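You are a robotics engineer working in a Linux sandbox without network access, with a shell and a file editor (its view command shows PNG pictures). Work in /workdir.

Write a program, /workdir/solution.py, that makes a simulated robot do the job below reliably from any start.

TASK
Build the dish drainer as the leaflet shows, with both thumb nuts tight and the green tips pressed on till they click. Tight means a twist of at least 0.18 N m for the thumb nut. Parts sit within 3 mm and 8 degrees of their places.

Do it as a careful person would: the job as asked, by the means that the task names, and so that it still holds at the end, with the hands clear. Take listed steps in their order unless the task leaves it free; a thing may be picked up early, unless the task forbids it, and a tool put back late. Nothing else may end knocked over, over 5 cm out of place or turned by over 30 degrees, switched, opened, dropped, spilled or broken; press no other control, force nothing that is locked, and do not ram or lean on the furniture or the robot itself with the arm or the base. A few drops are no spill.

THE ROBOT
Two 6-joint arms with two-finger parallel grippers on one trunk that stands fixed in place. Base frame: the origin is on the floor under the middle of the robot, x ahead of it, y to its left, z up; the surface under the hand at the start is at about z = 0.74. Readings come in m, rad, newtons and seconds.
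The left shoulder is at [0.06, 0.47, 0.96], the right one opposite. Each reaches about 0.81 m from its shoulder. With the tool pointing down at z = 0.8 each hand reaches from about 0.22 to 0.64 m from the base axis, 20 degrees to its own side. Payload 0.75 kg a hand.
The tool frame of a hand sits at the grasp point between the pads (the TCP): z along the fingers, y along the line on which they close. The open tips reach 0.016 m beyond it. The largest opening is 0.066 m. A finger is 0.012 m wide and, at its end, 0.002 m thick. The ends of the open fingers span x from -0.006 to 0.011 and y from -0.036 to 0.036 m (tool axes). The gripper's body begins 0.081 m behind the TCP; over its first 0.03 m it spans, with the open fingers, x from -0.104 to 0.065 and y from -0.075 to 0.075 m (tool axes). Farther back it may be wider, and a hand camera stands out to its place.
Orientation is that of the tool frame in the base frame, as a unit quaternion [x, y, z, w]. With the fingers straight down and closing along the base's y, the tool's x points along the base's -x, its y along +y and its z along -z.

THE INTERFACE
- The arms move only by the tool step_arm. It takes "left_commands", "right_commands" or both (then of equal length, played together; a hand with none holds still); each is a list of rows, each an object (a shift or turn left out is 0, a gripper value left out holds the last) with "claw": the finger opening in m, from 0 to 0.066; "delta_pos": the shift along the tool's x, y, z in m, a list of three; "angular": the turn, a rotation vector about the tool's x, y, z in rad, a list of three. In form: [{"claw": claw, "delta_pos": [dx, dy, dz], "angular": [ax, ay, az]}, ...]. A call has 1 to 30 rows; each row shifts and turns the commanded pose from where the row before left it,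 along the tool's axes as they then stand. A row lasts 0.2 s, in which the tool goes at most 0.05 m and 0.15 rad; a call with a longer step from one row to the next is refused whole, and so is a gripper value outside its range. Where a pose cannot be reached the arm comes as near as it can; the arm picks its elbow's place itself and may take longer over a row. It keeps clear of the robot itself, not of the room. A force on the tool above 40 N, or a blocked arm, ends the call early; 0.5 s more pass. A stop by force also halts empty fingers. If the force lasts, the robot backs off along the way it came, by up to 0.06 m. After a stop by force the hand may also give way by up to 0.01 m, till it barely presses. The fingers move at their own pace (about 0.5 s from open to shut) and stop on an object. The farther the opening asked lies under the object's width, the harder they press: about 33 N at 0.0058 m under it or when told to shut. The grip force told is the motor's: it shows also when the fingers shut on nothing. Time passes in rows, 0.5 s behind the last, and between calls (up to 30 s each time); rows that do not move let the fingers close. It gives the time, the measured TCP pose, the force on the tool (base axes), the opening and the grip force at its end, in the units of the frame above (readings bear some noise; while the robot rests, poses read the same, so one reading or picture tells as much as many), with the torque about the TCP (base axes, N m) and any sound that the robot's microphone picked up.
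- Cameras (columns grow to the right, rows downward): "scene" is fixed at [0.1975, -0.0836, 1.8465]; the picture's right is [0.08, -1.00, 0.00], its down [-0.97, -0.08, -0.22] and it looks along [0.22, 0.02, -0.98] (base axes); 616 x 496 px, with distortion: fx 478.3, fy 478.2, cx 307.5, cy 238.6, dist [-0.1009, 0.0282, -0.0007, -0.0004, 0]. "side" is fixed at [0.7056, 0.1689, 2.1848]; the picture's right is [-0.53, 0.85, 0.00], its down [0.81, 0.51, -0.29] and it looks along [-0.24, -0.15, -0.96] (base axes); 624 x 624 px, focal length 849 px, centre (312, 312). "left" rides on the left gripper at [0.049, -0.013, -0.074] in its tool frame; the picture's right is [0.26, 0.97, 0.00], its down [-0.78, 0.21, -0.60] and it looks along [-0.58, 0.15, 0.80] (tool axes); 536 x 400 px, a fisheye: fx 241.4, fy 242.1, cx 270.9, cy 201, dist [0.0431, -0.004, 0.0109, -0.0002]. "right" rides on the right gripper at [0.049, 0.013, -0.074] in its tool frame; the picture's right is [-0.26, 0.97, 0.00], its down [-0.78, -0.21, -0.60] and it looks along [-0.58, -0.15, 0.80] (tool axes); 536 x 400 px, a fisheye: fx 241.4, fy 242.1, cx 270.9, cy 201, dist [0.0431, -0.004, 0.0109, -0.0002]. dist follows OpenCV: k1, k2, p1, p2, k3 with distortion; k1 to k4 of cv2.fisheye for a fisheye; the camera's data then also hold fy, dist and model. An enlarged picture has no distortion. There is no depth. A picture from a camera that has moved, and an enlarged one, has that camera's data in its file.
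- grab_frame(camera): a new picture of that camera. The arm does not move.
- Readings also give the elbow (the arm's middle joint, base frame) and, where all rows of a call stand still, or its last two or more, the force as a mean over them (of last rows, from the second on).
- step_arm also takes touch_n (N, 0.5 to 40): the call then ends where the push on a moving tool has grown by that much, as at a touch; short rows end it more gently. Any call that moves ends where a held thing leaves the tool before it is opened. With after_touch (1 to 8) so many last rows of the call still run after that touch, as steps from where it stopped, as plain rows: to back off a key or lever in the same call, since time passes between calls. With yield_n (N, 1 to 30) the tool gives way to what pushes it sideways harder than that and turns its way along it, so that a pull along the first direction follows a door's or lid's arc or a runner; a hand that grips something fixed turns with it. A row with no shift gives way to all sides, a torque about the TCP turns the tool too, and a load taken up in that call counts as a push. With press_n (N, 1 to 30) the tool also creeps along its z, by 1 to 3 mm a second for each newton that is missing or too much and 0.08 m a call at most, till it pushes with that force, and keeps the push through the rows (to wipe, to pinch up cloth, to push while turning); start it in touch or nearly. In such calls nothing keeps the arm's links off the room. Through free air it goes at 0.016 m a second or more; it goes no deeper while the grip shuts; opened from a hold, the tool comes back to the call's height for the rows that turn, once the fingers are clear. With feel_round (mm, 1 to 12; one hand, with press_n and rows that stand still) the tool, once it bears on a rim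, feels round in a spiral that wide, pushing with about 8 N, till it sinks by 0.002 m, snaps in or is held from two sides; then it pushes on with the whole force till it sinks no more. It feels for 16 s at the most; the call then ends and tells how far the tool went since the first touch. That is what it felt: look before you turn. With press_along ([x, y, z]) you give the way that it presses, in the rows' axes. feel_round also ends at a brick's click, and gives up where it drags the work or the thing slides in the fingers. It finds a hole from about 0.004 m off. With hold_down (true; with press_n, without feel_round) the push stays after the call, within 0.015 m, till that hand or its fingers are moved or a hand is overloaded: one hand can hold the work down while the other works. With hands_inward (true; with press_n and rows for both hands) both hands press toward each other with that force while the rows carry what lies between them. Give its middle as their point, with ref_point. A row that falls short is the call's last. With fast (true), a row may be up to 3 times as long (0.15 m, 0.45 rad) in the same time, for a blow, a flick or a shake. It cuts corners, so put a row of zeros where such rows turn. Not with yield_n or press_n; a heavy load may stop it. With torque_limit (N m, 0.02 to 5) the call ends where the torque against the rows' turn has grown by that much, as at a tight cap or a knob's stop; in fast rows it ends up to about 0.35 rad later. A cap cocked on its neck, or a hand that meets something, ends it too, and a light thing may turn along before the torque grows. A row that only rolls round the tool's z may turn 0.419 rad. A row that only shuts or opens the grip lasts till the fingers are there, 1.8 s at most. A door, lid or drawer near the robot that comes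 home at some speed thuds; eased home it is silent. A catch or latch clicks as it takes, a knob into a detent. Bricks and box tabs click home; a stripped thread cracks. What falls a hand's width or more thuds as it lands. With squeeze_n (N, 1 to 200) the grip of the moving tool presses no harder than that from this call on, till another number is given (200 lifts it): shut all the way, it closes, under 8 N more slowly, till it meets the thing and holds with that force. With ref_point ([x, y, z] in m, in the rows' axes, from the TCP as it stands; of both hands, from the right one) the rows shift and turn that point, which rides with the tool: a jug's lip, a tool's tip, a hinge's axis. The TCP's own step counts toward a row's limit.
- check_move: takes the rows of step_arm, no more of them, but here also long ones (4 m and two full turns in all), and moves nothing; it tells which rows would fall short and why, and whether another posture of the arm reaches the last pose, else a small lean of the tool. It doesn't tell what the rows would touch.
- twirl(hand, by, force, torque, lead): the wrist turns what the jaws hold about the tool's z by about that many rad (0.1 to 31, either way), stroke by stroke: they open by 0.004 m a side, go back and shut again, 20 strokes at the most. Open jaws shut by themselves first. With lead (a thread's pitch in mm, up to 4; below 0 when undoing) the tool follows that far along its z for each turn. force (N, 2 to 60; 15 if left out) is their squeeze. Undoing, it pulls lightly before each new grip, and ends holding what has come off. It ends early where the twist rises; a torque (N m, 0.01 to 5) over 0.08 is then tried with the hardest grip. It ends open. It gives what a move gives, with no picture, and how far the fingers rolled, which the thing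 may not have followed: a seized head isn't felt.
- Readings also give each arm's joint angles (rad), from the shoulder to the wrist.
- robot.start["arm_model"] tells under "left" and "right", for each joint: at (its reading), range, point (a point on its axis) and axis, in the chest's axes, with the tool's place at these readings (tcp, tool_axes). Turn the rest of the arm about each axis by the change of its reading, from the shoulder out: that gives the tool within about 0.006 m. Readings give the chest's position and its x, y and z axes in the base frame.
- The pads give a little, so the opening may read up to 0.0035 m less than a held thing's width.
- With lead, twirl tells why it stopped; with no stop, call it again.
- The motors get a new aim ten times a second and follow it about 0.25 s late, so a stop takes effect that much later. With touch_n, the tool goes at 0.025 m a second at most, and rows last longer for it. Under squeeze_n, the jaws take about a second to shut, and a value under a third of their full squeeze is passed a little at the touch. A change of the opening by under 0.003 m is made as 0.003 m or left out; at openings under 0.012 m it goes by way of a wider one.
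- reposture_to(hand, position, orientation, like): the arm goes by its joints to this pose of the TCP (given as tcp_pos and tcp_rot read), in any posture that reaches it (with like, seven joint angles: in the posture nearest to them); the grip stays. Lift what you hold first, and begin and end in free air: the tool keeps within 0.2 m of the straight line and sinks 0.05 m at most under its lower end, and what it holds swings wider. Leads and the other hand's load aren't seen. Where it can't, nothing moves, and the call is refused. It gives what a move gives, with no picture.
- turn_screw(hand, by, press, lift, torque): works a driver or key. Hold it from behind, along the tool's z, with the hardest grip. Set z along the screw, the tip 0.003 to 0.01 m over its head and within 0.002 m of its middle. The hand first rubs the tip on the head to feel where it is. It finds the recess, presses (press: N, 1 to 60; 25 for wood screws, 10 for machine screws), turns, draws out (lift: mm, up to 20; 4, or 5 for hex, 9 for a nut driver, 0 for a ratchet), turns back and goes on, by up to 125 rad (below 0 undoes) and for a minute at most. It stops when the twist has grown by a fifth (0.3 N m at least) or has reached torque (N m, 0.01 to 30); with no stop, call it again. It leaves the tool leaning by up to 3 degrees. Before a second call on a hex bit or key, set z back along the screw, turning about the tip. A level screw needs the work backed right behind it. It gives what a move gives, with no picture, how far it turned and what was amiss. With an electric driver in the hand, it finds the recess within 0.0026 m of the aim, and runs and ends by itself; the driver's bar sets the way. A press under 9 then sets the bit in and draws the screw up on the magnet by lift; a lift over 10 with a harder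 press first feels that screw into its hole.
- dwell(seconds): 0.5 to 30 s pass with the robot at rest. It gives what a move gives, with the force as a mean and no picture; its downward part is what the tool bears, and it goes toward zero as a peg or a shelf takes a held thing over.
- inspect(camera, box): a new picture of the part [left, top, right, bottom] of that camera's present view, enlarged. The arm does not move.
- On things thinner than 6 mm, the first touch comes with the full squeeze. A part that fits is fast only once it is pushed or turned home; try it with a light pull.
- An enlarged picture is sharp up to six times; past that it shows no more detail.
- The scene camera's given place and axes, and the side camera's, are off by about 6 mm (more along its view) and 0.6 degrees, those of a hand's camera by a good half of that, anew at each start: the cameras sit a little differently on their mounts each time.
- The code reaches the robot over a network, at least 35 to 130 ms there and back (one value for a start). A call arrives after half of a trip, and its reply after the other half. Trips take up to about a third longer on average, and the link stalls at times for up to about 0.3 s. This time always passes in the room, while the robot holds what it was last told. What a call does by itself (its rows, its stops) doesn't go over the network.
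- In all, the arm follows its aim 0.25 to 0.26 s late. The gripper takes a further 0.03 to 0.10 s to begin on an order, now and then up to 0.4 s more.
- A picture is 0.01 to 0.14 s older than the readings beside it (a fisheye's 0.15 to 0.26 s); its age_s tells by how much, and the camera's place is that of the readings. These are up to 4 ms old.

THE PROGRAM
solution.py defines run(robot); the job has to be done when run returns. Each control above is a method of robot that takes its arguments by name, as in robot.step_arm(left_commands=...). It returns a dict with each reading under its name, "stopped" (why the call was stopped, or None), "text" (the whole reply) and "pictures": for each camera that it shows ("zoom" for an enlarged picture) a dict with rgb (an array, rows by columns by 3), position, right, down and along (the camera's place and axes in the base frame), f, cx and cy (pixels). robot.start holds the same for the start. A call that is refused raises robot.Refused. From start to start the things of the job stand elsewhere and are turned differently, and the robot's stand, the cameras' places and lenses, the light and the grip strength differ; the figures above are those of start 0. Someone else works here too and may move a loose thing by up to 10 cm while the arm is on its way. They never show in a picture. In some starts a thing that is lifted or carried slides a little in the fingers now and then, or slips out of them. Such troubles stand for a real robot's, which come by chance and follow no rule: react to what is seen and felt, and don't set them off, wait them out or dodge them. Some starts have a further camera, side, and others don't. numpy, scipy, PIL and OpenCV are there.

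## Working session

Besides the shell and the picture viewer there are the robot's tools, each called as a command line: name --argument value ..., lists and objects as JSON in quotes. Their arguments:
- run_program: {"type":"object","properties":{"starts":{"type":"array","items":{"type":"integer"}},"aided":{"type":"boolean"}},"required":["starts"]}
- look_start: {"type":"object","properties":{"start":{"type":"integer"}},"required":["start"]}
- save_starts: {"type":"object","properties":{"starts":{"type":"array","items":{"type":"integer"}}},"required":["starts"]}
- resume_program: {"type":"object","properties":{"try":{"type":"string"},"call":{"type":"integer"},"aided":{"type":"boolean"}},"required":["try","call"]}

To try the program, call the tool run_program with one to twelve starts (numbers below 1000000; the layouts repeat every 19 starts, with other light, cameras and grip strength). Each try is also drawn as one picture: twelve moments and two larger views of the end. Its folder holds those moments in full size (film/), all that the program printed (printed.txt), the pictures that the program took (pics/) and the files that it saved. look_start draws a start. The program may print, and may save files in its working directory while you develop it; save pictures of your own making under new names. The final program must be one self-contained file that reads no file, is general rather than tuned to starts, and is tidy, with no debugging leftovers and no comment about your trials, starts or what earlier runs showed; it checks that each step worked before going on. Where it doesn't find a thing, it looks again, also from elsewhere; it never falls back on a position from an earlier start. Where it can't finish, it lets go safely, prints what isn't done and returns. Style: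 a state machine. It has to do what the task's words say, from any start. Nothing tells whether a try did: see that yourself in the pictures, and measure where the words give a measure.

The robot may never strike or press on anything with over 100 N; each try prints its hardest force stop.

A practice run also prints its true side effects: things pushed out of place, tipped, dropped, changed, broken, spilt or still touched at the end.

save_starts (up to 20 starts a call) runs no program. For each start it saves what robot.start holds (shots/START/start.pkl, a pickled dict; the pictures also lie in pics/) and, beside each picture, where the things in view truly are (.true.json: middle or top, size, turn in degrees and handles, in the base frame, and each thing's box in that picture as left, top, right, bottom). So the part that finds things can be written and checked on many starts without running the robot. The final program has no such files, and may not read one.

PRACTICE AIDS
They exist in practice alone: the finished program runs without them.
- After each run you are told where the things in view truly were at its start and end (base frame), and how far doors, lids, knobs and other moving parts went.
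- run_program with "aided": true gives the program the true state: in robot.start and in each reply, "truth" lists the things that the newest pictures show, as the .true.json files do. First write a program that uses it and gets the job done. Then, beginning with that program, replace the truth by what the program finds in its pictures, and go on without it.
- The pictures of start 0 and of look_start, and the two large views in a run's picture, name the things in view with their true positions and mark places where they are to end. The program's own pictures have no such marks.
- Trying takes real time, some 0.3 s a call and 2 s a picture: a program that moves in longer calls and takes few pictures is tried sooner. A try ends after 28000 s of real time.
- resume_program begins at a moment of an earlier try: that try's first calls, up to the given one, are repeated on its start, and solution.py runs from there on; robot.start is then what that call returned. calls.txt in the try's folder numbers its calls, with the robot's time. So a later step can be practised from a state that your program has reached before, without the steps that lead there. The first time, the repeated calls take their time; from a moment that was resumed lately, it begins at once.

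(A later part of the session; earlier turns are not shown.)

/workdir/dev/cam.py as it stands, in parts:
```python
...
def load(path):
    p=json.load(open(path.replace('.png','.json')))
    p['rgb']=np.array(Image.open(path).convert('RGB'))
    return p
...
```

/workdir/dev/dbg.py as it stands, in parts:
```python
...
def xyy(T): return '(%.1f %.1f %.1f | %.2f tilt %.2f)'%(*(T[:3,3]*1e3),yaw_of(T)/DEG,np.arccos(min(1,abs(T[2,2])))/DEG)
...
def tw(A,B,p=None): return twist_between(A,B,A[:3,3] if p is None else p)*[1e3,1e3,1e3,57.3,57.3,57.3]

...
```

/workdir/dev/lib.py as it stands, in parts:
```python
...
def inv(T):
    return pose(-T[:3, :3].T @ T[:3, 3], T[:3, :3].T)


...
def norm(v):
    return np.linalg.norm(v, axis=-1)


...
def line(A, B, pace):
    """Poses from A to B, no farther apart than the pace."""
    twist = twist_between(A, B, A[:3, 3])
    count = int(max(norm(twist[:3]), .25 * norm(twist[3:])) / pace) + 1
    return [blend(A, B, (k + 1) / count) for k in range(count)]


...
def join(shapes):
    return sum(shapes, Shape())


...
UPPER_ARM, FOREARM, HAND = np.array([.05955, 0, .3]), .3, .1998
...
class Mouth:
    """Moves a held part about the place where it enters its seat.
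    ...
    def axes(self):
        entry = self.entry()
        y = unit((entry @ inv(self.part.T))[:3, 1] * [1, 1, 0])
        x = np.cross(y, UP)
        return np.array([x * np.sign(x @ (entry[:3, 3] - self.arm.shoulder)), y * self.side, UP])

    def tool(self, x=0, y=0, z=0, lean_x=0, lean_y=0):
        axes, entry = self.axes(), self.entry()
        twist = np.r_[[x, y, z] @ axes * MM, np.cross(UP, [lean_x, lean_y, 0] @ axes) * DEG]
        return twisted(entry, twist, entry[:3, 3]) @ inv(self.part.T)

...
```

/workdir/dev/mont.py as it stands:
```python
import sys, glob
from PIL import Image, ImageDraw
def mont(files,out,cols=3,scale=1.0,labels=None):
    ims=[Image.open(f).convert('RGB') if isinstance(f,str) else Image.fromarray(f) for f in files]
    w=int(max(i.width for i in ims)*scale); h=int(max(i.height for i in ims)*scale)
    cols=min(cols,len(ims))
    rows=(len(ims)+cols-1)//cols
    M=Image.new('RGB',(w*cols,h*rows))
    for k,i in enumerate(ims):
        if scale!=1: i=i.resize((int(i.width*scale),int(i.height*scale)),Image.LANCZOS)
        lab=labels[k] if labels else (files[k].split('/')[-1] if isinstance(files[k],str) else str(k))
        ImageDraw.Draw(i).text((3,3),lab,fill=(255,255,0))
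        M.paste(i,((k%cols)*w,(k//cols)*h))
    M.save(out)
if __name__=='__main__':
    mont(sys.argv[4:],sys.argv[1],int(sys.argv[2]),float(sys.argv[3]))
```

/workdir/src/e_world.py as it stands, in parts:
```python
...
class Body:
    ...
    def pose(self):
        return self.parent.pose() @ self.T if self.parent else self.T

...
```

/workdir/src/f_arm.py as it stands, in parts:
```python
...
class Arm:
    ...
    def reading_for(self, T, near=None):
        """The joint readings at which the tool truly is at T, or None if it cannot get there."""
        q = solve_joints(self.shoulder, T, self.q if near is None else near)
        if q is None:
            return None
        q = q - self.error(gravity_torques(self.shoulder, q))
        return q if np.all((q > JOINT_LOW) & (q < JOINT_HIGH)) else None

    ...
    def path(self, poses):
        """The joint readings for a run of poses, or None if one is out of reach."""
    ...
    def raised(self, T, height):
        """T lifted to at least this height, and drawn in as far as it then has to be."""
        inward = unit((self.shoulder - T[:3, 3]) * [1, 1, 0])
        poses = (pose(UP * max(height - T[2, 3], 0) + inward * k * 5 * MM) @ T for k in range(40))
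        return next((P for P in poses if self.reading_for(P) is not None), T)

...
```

View /workdir/pics/m.png

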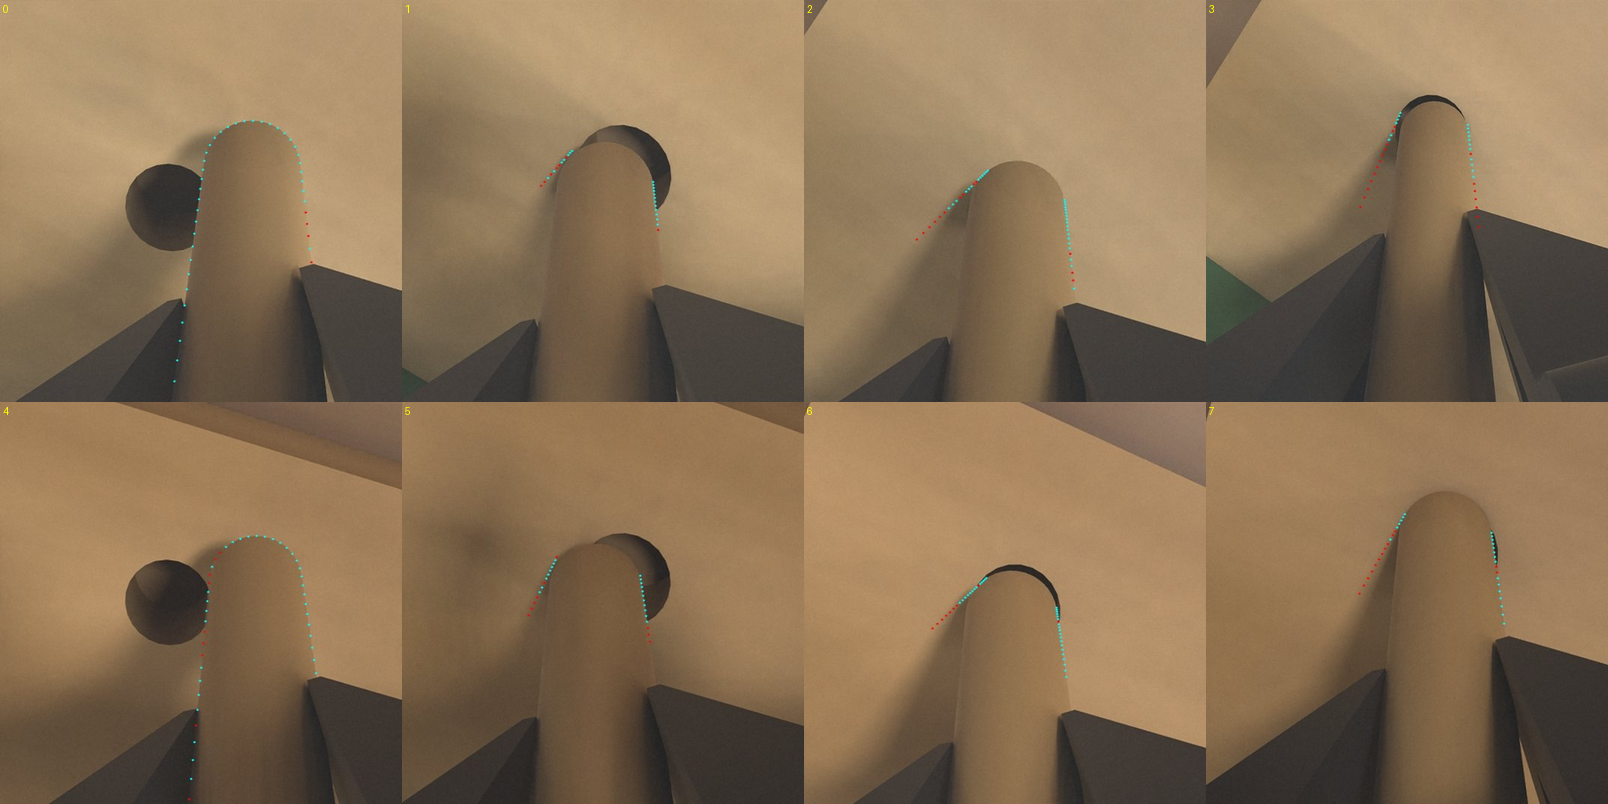

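```bash
cd /workdir; du -sm runs/030_start2/* | sort -n | tail -4; sed -n '/fetch post/,$p' runs/030_start9/out.txt | grep -v -E "^ |base OK" | sed 's/  */ /g; s/\[ /[/g' | cut -c1-110 | sed -n '18,62p'; python3 - <<'E'
import sys,cv2,glob; sys.path.insert(0,'/workdir/dev'); from mont import mont
fs=sorted(glob.glob('/workdir/runs/030_start5/film/*')); print([f.split('/')[-1] for f in fs])
ims=[cv2.imread(f)[...,::-1].copy() for f in (fs[0],fs[-1])]+[cv2.imread('/workdir/runs/030_start5/ov/065.jpg')[...,::-1].copy()]
mont(ims,'/workdir/pics/m.png',3,.9)
E
```

```text
3	runs/030_start2/film
43	runs/030_start2/ov
93	runs/030_start2/pics
560	runs/030_start2/snap
103 home 3 [-1.49 -0.4 -17.96] [2.7 1.9 4.5]
106 see 023 r post OK sh 0.88 d [0.1 -0.1 -1.3] [2.7 -0.7 0.4]
106 home 3 [-3.25 -0.05 -17.51] [5.7 5.9 -1.5]
106 == call 59 let_go post
113 see 025 r post OK sh 0.92 d [0.1 -0.1 0.2] [0. -0.1 -0. ]
113 seated [-0.09 -0.02 -0.09 0.01 -0.05 -0.11]
113 == call 64 choose post
113 == call 64 fetch post
113 grasp [0. 2.5 81. ] 0
118 see 026 r post OK sh 0.96 d [1.1 1. 0.3] [-0.1 0.6 -0.5]
122 at [-0.54 0.54 1.26 -0.04 -0.08 0.05]
124 width 13 32 [4.7 0.4 0.2]
126 see 027 r post OK sh 1.00 d [0.2 1.4 0.8] [2.9 -0.4 0.6]
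126 held [-3.74 -1.49 0.89 -0.69 2.91 0.79] 13
126 == call 71 lean_in post
133 see 030 r post OK sh 0.88 d [-0.1 -2. 4.5] [-0.9 -0.6 0.1] k1 [0.77 0.88]
137 see 031 r post OK sh 0.64 d [0. -0.5 0.7] [-0.4 0.3 -0.3] k0 [0.64 0.69 0.56]
137 hover [-1.97 -1.33 6.42]
140 down [-2.36 -1.68 -4.11]
142 drag [5.86 11.03 -2.49]
145 see 032 r post OK sh 0.81 d [0.3 0.5 0.3] [-1.1 0.4 0.3]
145 right [3.09 2.18 -6.24] 0
145 == call 80 push_home post
147 see 033 r post OK sh 0.74 d [-0.3 -1.3 1.6] [-2.3 1. 0.7] k1 [0.6 0.74 0.67]
147 home 3 [5.58 0.87 -8.67] [0.6 0.6 15.8]
149 see 034 r post OK sh 0.87 d [0. -1.6 2.6] [3.2 -1. 0.6] k1 [0.77 0.87]
149 home 3 [2.92 1.19 -11.66] [0.3 1.5 15.4]
152 see 035 r post OK sh 0.90 d [0. 0.3 -0.1] [1.2 -0.3 0.4]
152 home 3 [3.44 0.76 -11.2 ] [2.1 2.8 13.8]
154 see 036 r post OK sh 0.92 d [-0. 0.2 -0.2] [0.5 -0.1 0.1]
154 home 7 [4.01 0.32 -10.66] [0.6 0.8 15.9]
156 see 037 r post OK sh 0.95 d [0. -0.3 -0.1] [0.6 -0. 0.1]
156 home 11 [3.69 0.23 -10.78] [-4.4 -3.7 17.8]
158 see 038 r post OK sh 0.92 d [0. -0.5 -0.3] [0.9 -0. 0.1]
158 home 15 [3.99 0.16 -11.14] [1.2 2.9 22.1]
158 == call 92 let_go post
164 see 040 r post OK sh 0.88 d [0.4 -0.4 1. ] [-0. -0.1 0.3]
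164 seated [-0.4 -0.45 -1.01 -0.09 0.02 -0.26]
164 == call 97 choose post
164 == call 97 fetch rail
164 grasp [-30.43 0. 17.27] 15
170 see 041 r rail OK sh 1.00 d [0.3 0.5 -0. ] [-0.3 0.2 0. ]
173 at [1.77 0.47 0.38 0.09 -0.17 -0.27]
175 width 22.8 32.7 [1. 0. 0.8]
177 see 042 r rail OK sh 0.91 d [0.3 -0.1 0. ] [-0.2 -0.3 0.4]
['00_0s.png', '01_28s.png', '02_51s.png', '03_74s.png', '04_96s.png', '05_119s.png', '06_150s.png', '07_181s.png', '08_227s.png', '09_283s.png', '10_338s.png', '11_401s.png']
```

View /workdir/runs/030_start5/film.png

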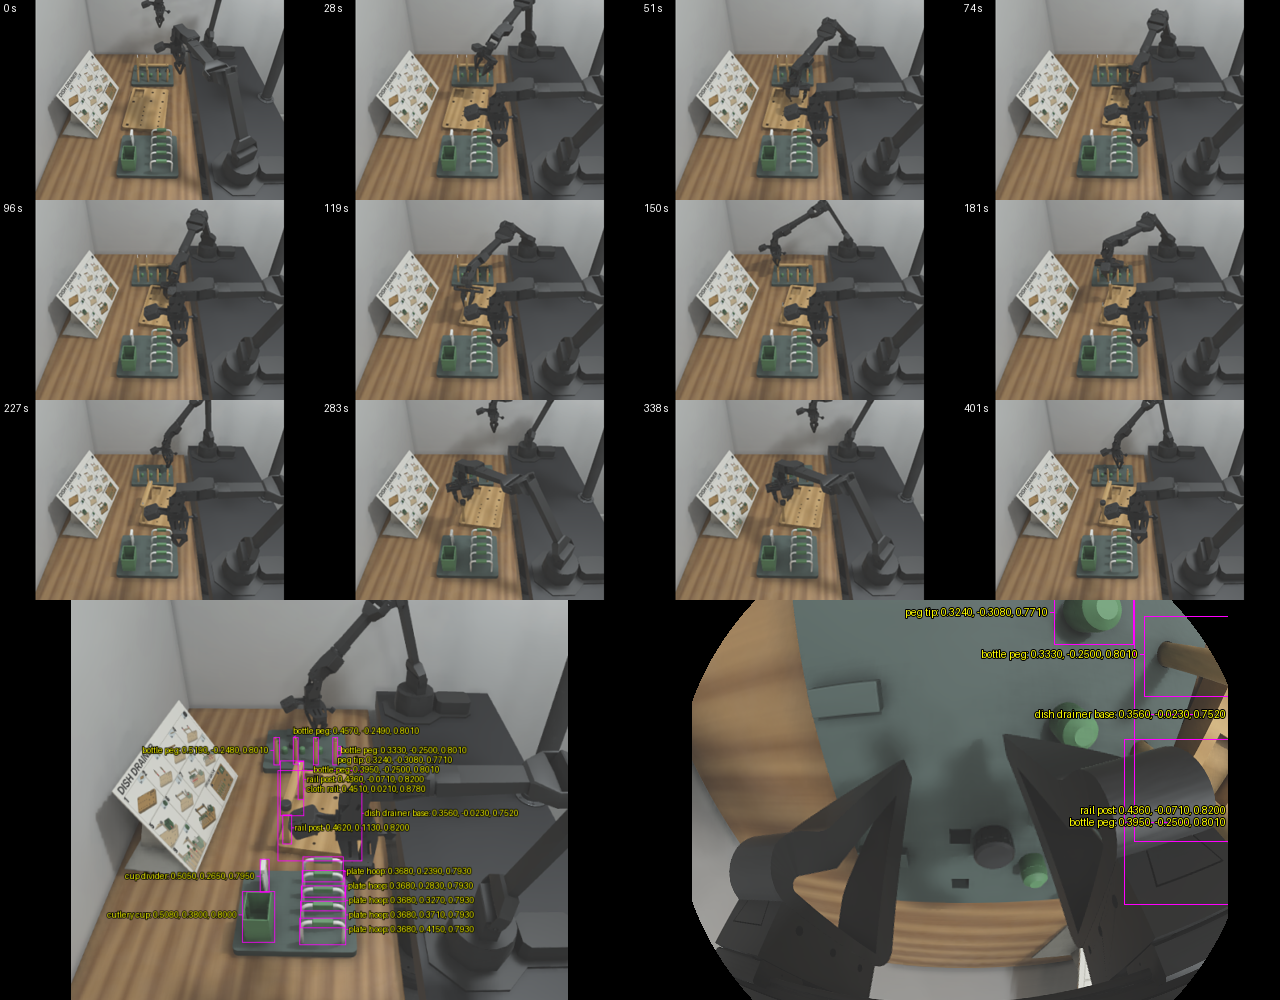

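```bash
cd /workdir; for s in 2 6 8; do rm -rf runs/030_start$s/snap; done; rm -rf runs/02[0-6]_start*/snap; sed -n '/fetch thumb/,$p' runs/030_start9/out.txt | grep -v -E "^ |base OK" | sed 's/  */ /g; s/\[ /[/g' | cut -c1-110 | tail -12; grep "line " runs/030_start9/out.txt | tail -3; cat > dev/d9.py <<'E'
from dbg import *
job,_=pickle.load(open('/workdir/runs/030_start9/snap/0140.pkl','rb'))
arm=job.arms['left']; nut=job.part; m=Mouth(arm,nut); T=m.tool(0,24,15); print(xyy(T),xyy(arm.pose()),arm.q)
for st in ((0,24,15),(0,0,12),(0,-24,15),(0,0,0)): print(st,arm.reading_for(m.tool(*st)),norm(m.tool(*st)[:3,3]-m.tool(*st)[:3,2]*HAND-arm.shoulder))
for h in np.arange(.9,1.0,.02): B=arm.raised(T,h); print(h,xyy(B),arm.path([B]+line(B,T,.02)) is None)
print(tw(np.eye(4),inv(nut.T)), m.axes())
E
cd dev; python3 d9.py; grep " left \[" ../runs/030_start3/out.txt | tail -22 | sed 's/  */ /g; s/\[ /[/g' | cut -c1-140
```

```text
221 set [-0.44 -0.86 -0.52 -0.12 -0.04 0.08]
226 == call 132 fetch thumb nut
233 grasp [0.97 -0.26 22. ] 0
238 see 054 l thumb nut OK sh 0.80 d [1.9 -0.2 -0.3] [-0.1 -0.2 0.1] k0 [0.8 0.8]
242 at [-0.89 0.26 -0. -0.02 0.19 0. ]
243 width 26.6 32 [4.1 -7.3 1.3]
246 see 055 l thumb nut OK sh 0.64 d [0. -0.4 1.3] [0.1 1.6 -1.2] k0 [0.64 0.7 0.72]
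246 held [-1.28 0.61 0.94 -0.45 0.23 -2.02] 26.6
246 == call 140 start_nut thumb nut
246 Traceback (most recent call last):
lib.Setback: the left hand found no free way

  File "/workdir/dev/dbg.py", line 126, in go
  File "/workdir/dev/lib.py", line 1272, in start_nut
  File "/workdir/dev/lib.py", line 834, in travel
(510.0 104.6 931.0 | 75.39 tilt 0.48) (335.5 1.7 820.9 | 122.17 tilt 0.05) [-1.03  0.83  1.08 -0.02  1.23 -0.  ]
(0, 24, 15) None 0.6052043783653599
(0, 0, 12) [-0.69  0.82  0.74 -0.03  1.59  1.16] 0.583471394858439
(0, -24, 15) [-0.71  0.7   0.94 -0.03  1.5   1.14] 0.5637272134295879
(0, 0, 0) [-0.69  0.82  0.78 -0.03  1.55  1.16] 0.5801352614545019
0.9 (506.1 107.7 931.0 | 75.39 tilt 0.48) True
0.92 (506.1 107.7 931.0 | 75.39 tilt 0.48) True
0.9400000000000001 (502.2 110.9 940.0 | 75.39 tilt 0.48) True
0.9600000000000001 (498.3 114.0 960.0 | 75.39 tilt 0.48) True
0.9800000000000001 (490.6 120.3 980.0 | 75.39 tilt 0.48) True
[ -0.48  -0.45  22.95  26.63 177.86  -0.74] [[-0.25 -0.97  0.  ]
 [ 0.97 -0.25 -0.  ]
 [ 0.    0.    1.  ]]
924 left [61.71 2.05 0. 0. -0. 6.46] [-12.6 -7.8 -1.1] 0.0581 [-62.2 -12.82 -22.17 -15.61 -17.3 41.03]
924 left [52.53 0.81 0. -0. -0. 6.36] [-13.8 -6.7 -1.8] 0.058 [-68.24 -9.36 -30.46 -19.42 -8.19 46.89]
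926 left [41.76 -0.38 0. -0. -0. 6.24] [-18.7 -9.3 5.1] 0.058 [-70.47 -10.83 -29.15 -25.26 -6.99 49.45]
926 left [29.07 1. 0. 0. 0. 5.1 ] [-12.2 -5.4 -5.2] 0.0581 [-70.31 -11.16 -29.62 -20.74 -7.47 47.09]
928 left [16.81 1.54 0. 0. -0. 4.49] [-14.8 -6.8 -2.5] 0.0581 [-67.99 -9.65 -33.99 -17.64 -9.32 38.55]
928 left [1.88 2.39 0. 0. 0. 3.11] [-14. -6.7 -5.1] 0.0581 [-59.96 -7.52 -39.23 -14.74 -6.05 32.94]
929 left [-7.43 4.12 0. 0. 0. 2.02] [-11.3 -4.7 0. ] 0.058 [-45.54 -13.39 -27.99 -9.12 -10.77 35.94]
930 left [-7.52 4.11 0. 0. 0. 2.05] [-6.1 -1.6 3. ] 0.058 [-33.48 -14.92 -25.72 -4.3 -10.49 35.23]
931 left [-7.49 4.15 0. 0. 0. 2.05] [-13. -11.2 -2.4] 0.058 [-21.46 -16.54 -22.71 0.57 -11.58 34.49]
932 left [-7.53 4.36 0. 0. 0. 1.91] [-4.8 -5.6 1.3] 0.058 [-9.21 -18.11 -19.95 5.23 -12.52 35.03]
933 left [-7.44 4.37 0. 0. 0. 1.9 ] [-0.7 -3. 2. ] 0.058 [2.89 -18.89 -18.76 9.86 -12.01 35.3 ]
934 left [-7.42 4.48 0. 0. 0. 1.9 ] [-2.5 -7. 1.2] 0.058 [15.07 -19.17 -18.11 14.59 -11.56 35.59]
935 left [-7.35 4.46 0. 0. 0. 1.89] [-4.4 -9.9 0.4] 0.058 [27.15 -19.41 -17.38 19.26 -11.35 35.83]
936 left [-7.38 4.44 0. 0. 0. 1.89] [5.7 -3.6 2.6] 0.058 [39.22 -19.4 -17.16 23.98 -10.33 36.09]
937 left [-6.99 3.88 0. 0. 0. 2.31] [3.8 -7.3 -0.4] 0.058 [51.28 -19.4 -16.72 26.54 -9.96 34.3 ]
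938 left [-6.15 2.82 0. -0. 0. 2.82] [6.2 -5.8 1. ] 0.058 [62.29 -18.83 -17.49 27.1 -8.3 29.34]
940 left [-3.28 -2.43 -0. -0. 0. 4.95] [6.2 -6.6 0.7] 0.058 [67.66 -17.37 -19.02 22.42 -0.83 7.14]
940 left [2.11 -8.02 -0. -0. -0. 7.8 ] [1.9 -9.3 -2.2] 0.058 [65.39 -16.34 -18.72 12.86 1.26 -37.14]
942 left [2.9 -7.54 -0. -0. -0. 7.11] [-1.5 -10.1 -3. ] 0.058 [61.88 -15.1 -19.21 9.59 2.28 -76.51]
942 left [3.33 -7.44 -0. -0. -0. 6.88] [-2.9 -11.5 -5.7] 0.058 [57.74 -14.83 -17.62 6.75 0.41 -116.06]
944 left [3.32 -7.41 -0. -0. -0. 6.85] [1.9 -4.3 -0.4] 0.058 [53.71 -14.51 -16.45 4.13 -0.7 -155.69]
944 left [3.2 -7.47 -0. -0. -0. 6.74] [0.1 -5.7 -0.6] 0.058 [49.62 -14.7 -14.11 1.63 -2.24 -194.75]
```

```bash
cd /workdir; cat > dev/st.py <<'E'
import sys,re,glob,numpy as np,collections
np.set_printoptions(precision=1,suppress=True,linewidth=170)
S=collections.defaultdict(list); SH=collections.defaultdict(list); A=collections.defaultdict(list)
for f in sorted(glob.glob('/workdir/runs/%s_start*/out.txt'%sys.argv[1])):
    st=part=None
    for l in open(f):
        m=re.match(r'\d+ == call \d+ (\w+) ?(.*)',l)
        if m: st,part=m.groups(); continue
        m=re.match(r'\d+ seated \[(.*)\]',l)
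        if m: S[part].append(np.array(m[1].split(),float))
        m=re.match(r'\d+ +see \d+ \w (.*) (OK|NO) sh ([\d.]+)',l)
        if m: SH[(m[1],st if m[1]!='base' else '')].append(float(m[3]))
        m=re.match(r'\d+ (right|down|on) \[.*\] (\d+)$',l)
        if m: A[part].append(int(m[2]))
for k,v in S.items(): v=np.array(v); print('%-10s'%k,len(v),'mean',v.mean(0),'min',v.min(0),'max',v.max(0))
print('; '.join('%s/%s %d: %.2f %.2f %.2f'%(*k,len(v),min(v),np.percentile(v,10),np.median(v)) for k,v in sorted(SH.items())))
print({k:np.bincount(v).tolist() for k,v in A.items()})
E
python3 dev/st.py 030; grep -h -E "tight|stroke" runs/030_start{2,3,6}/out.txt | sed 's/  */ /g; s/\[ /[/g; s/stopped in row//' | cut -c1-75 | head -34
```

```text
post       15 mean [-0.2 -0.2 -0.6 -0.1 -0.2 -0. ] min [-0.8 -0.9 -1.5 -0.2 -0.7 -0.7] max [ 0.2  0.5 -0.1  0.1  0.1  0.4]
rail       7 mean [ 0.  -0.2 -0.6  0.3  0.2 -0.1] min [-0.5 -0.5 -1.1  0.1  0.1 -0.2] max [ 0.6  0.1 -0.   0.6  0.3  0.1]
thumb nut  11 mean [ 0.2 -0.2  1.8  0.5  0.1  0.2] min [-1.1 -1.1  0.5 -0.6 -1.3 -0.1] max [1.3 0.7 2.8 2.  1.2 0.6]
cup        5 mean [-0.2  0.1 -0.2  0.2  0.   0.1] min [-0.7 -0.2 -0.7  0.1 -0.1  0. ] max [0.1 0.6 0.2 0.3 0.1 0.3]
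divider    5 mean [-0.7 -0.   1.3  0.7  0.   0.1] min [-0.9 -0.1  1.   0.3 -0.2 -0.7] max [-0.4  0.1  1.5  1.   0.1  0.4]
hoop       25 mean [-0.5  0.1 -0.5 -0.1  0.2  0. ] min [-1.  -0.6 -1.  -0.2 -3.1 -0.1] max [0.5 0.9 0.4 0.2 4.  0.3]
peg        16 mean [-0.5  0.1 -0.3 -0.1 -0.   0. ] min [-1.5 -0.4 -1.1 -0.5 -0.2 -0.2] max [0.1 0.6 0.3 0.2 0.1 0.1]
tip        13 mean [0.2 0.4 0.8 0.3 0.3 0. ] min [-0.  -0.3  0.1 -0.6 -0.1 -0.2] max [0.6 1.2 2.  0.9 0.6 0.3]
base/ 373: 0.53 0.71 0.91; cup/fetch 10: 0.89 0.92 0.95; cup/lean_in 15: 0.87 0.90 0.97; cup/let_go 5: 0.90 0.91 0.94; cup/lower_in 5: 0.96 0.96 0.97; cup/pass_over 15: 0.79 0.88 0.96; cup/push_home 10: 0.86 0.87 0.93; divider/fetch 10: 0.80 0.81 0.83; divider/hold_out 10: 0.82 0.85 0.88; divider/let_go 5: 0.87 0.89 0.92; divider/lower_in 10: 0.74 0.75 0.79; divider/push_home 37: 0.60 0.69 0.74; hoop/fetch 50: 0.80 0.84 0.89; hoop/lean_in 90: 0.72 0.82 0.89; hoop/let_go 25: 0.86 0.86 0.89; hoop/push_home 51: 0.82 0.83 0.85; peg/fetch 32: 0.81 0.88 0.94; peg/lean_in 48: 0.51 0.58 0.72; peg/let_go 16: 0.38 0.60 0.68; peg/lower_in 14: 0.33 0.58 0.70; peg/push_home 52: 0.47 0.65 0.75; post/fetch 32: 0.89 0.91 0.94; post/lean_in 48: 0.42 0.72 0.90; post/let_go 15: 0.69 0.80 0.88; post/push_home 44: 0.53 0.61 0.85; post/start_nut 11: 0.74 0.82 0.94; rail/fetch 14: 0.85 0.88 0.97; rail/let_go 7: 0.86 0.87 0.89; rail/lower_in 16: 0.89 0.91 0.94; rail/push_home 20: 0.86 0.87 0.91; thumb nut/fetch 25: 0.01 0.56 0.74; thumb nut/let_go 11: 0.65 0.72 0.77; thumb nut/pass_over 21: 0.65 0.67 0.76; thumb nut/start_nut 11: 0.45 0.66 0.78; thumb nut/turn_nut 77: 0.55 0.67 0.77; tip/fetch 28: 0.82 0.83 0.91; tip/let_go 13: 0.96 0.99 1.00; tip/lower_in 28: 0.70 0.73 0.80; tip/push_home 73: 0.39 0.74 0.81; tray/survey 32: 0.74 0.79 0.82
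{'post': [16], 'rail': [7, 1], 'cup': [5], 'divider': [5], 'hoop': [25, 4, 1], 'peg': [16], 'tip': [14]}
262 stroke 6.649 [0.47 -0.96 5.57] 2.587 26.9 None
276 stroke 5.98 [0.76 1.71 5.59] 2.594 26.9 None
290 stroke 4.895 [0.48 2.23 5.31] 2.592 26.9 None
305 stroke 4.91 [0.61 -1.4 4.69] 2.593 26.6 None
320 stroke 3.941 [-0.16 -0.32 3.68] 2.59 26.9 None
340 stroke 2.867 [0.75 -0.27 2.36] 2.593 26.9 None
360 stroke 2.395 [0.27 0.01 1.79] 2.598 26.9 None
374 stroke 0.9695 [-2.09 -0.15 0.72] -0.9408 26.9  15 (left hand): the torq
379 tight [-1.83 0.03 0.86] -0.5307 26.6  14 (left hand): the torque grew b
420 stroke 6.158 [-1.29 1.08 5.66] 2.593 26.6 None
436 stroke 5.179 [-3.3 1.12 6.46] 2.592 26.9 None
452 stroke 5.016 [-0.99 0.83 5.31] 2.591 26.9 None
467 stroke 4.093 [-1.64 1.11 6.12] 2.588 27.1 None
482 stroke 5.504 [-1.09 1.12 4.76] 2.59 26.9 None
496 stroke 3.495 [-1.08 0.95 2.46] 2.59 26.9 None
516 stroke 2.517 [-1.69 0.95 2.89] 2.589 26.6 None
532 stroke 1.799 [-2.33 -0.65 1.52] -1.013 26.6  14 (right hand): the torqu
537 tight [-2.89 -0.3 1.48] -0.721 26.9  11 (right hand): the torque grew b
266 stroke 5.021 [1.8 1.93 4.02] 2.591 26.8 None
281 stroke 4.979 [0.54 -0.04 4.62] 2.59 26.8 None
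295 stroke 4.365 [2.27 -1.27 3.79] 2.589 27 None
309 stroke 3.137 [3.1 0.38 3.11] 2.592 27.2 None
329 stroke 2.637 [2.27 0.5 2.21] 2.593 27.2 None
349 stroke 1.938 [2.3 -0.33 1.68] 2.595 27.2 None
369 stroke 0.8746 [0.49 -0.89 0.81] 2.599 26.8 None
383 stroke 0.5509 [-0.47 0.5 0.78] -0.9888 26.8  15 (left hand): the torque
387 tight [-0.07 0.54 0.5 ] -0.7286 26.8  10 (left hand): the torque grew b
428 stroke 6.172 [3.79 -1.1 5.1 ] 2.588 27.2 None
443 stroke 6.534 [2.69 0.74 7.33] 2.586 27 None
457 stroke 7.901 [1.54 0.91 4.85] 2.592 26.8 None
472 stroke 4.184 [1.43 0.01 4.07] 2.592 26.8 None
486 stroke 3.761 [2.08 -0.16 2.93] 2.591 27 None
506 stroke 2.754 [3.21 -0.15 2.48] 2.585 27.2 None
526 stroke 2.078 [2.92 -0.16 1.03] 2.578 27.2 None
```

```bash
cd /workdir; grep -E "tray|rail OK|nut OK" runs/030_start5/out.txt | head -12 | cut -c1-60; python3 - <<'E'
import sys,cv2,glob; sys.path.insert(0,'/workdir/dev'); from mont import mont
fs=sorted(glob.glob('/workdir/runs/030_start5/film/*'))
ims=[cv2.imread(f)[...,::-1].copy() for f in fs]; print(ims[0].shape)
h,w=ims[0].shape[:2]
ims=[cv2.resize(i[int(.2*h):int(.46*h),int(.35*w):int(.62*w)],None,fx=2,fy=2,interpolation=cv2.INTER_CUBIC) for i in ims]
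mont(ims,'/workdir/pics/m.png',4,1)
E
```

```text
0   see 001 s tray OK sh 0.91 d [25.5  3.6 -3.7] [0.  0.1 0.
0   see 002 s tray OK sh 0.88 d [26.5 -8.6 10.7] [ 0.  -0.6 
21   see 007 l tray OK sh 0.82 d [ 0.2 -0.6  0.3] [ 0.  -0. 
44   see 012 r tray OK sh 0.82 d [1.2 5.6 2.2] [-0.1  0.  -0
186   see 037 r rail OK sh 1.00 d [0.4 0.6 0.9] [-0.5 -0.5 -
193   see 038 r rail OK sh 0.87 d [-0.1  0.3 -0.3] [-0.5 -0.
200   see 040 r rail OK sh 0.91 d [0.  0.  0.1] [-0.  -0.2 -
203   see 041 r rail OK sh 0.91 d [-0.   0.1 -0. ] [ 0.  -0.
205   see 042 r rail OK sh 0.89 d [0.  0.1 0.1] [ 0.1 -0.1 -
207   see 043 r rail OK sh 0.86 d [-0.1 -0.1 -0.1] [ 0.  -0.
209   see 044 r rail OK sh 0.87 d [-0.1 -0.1 -0.1] [-0.1  0.
214   see 046 r rail OK sh 0.92 d [-0.3 -1.1  0.3] [-0.4 -0.
(400, 640, 3)
```

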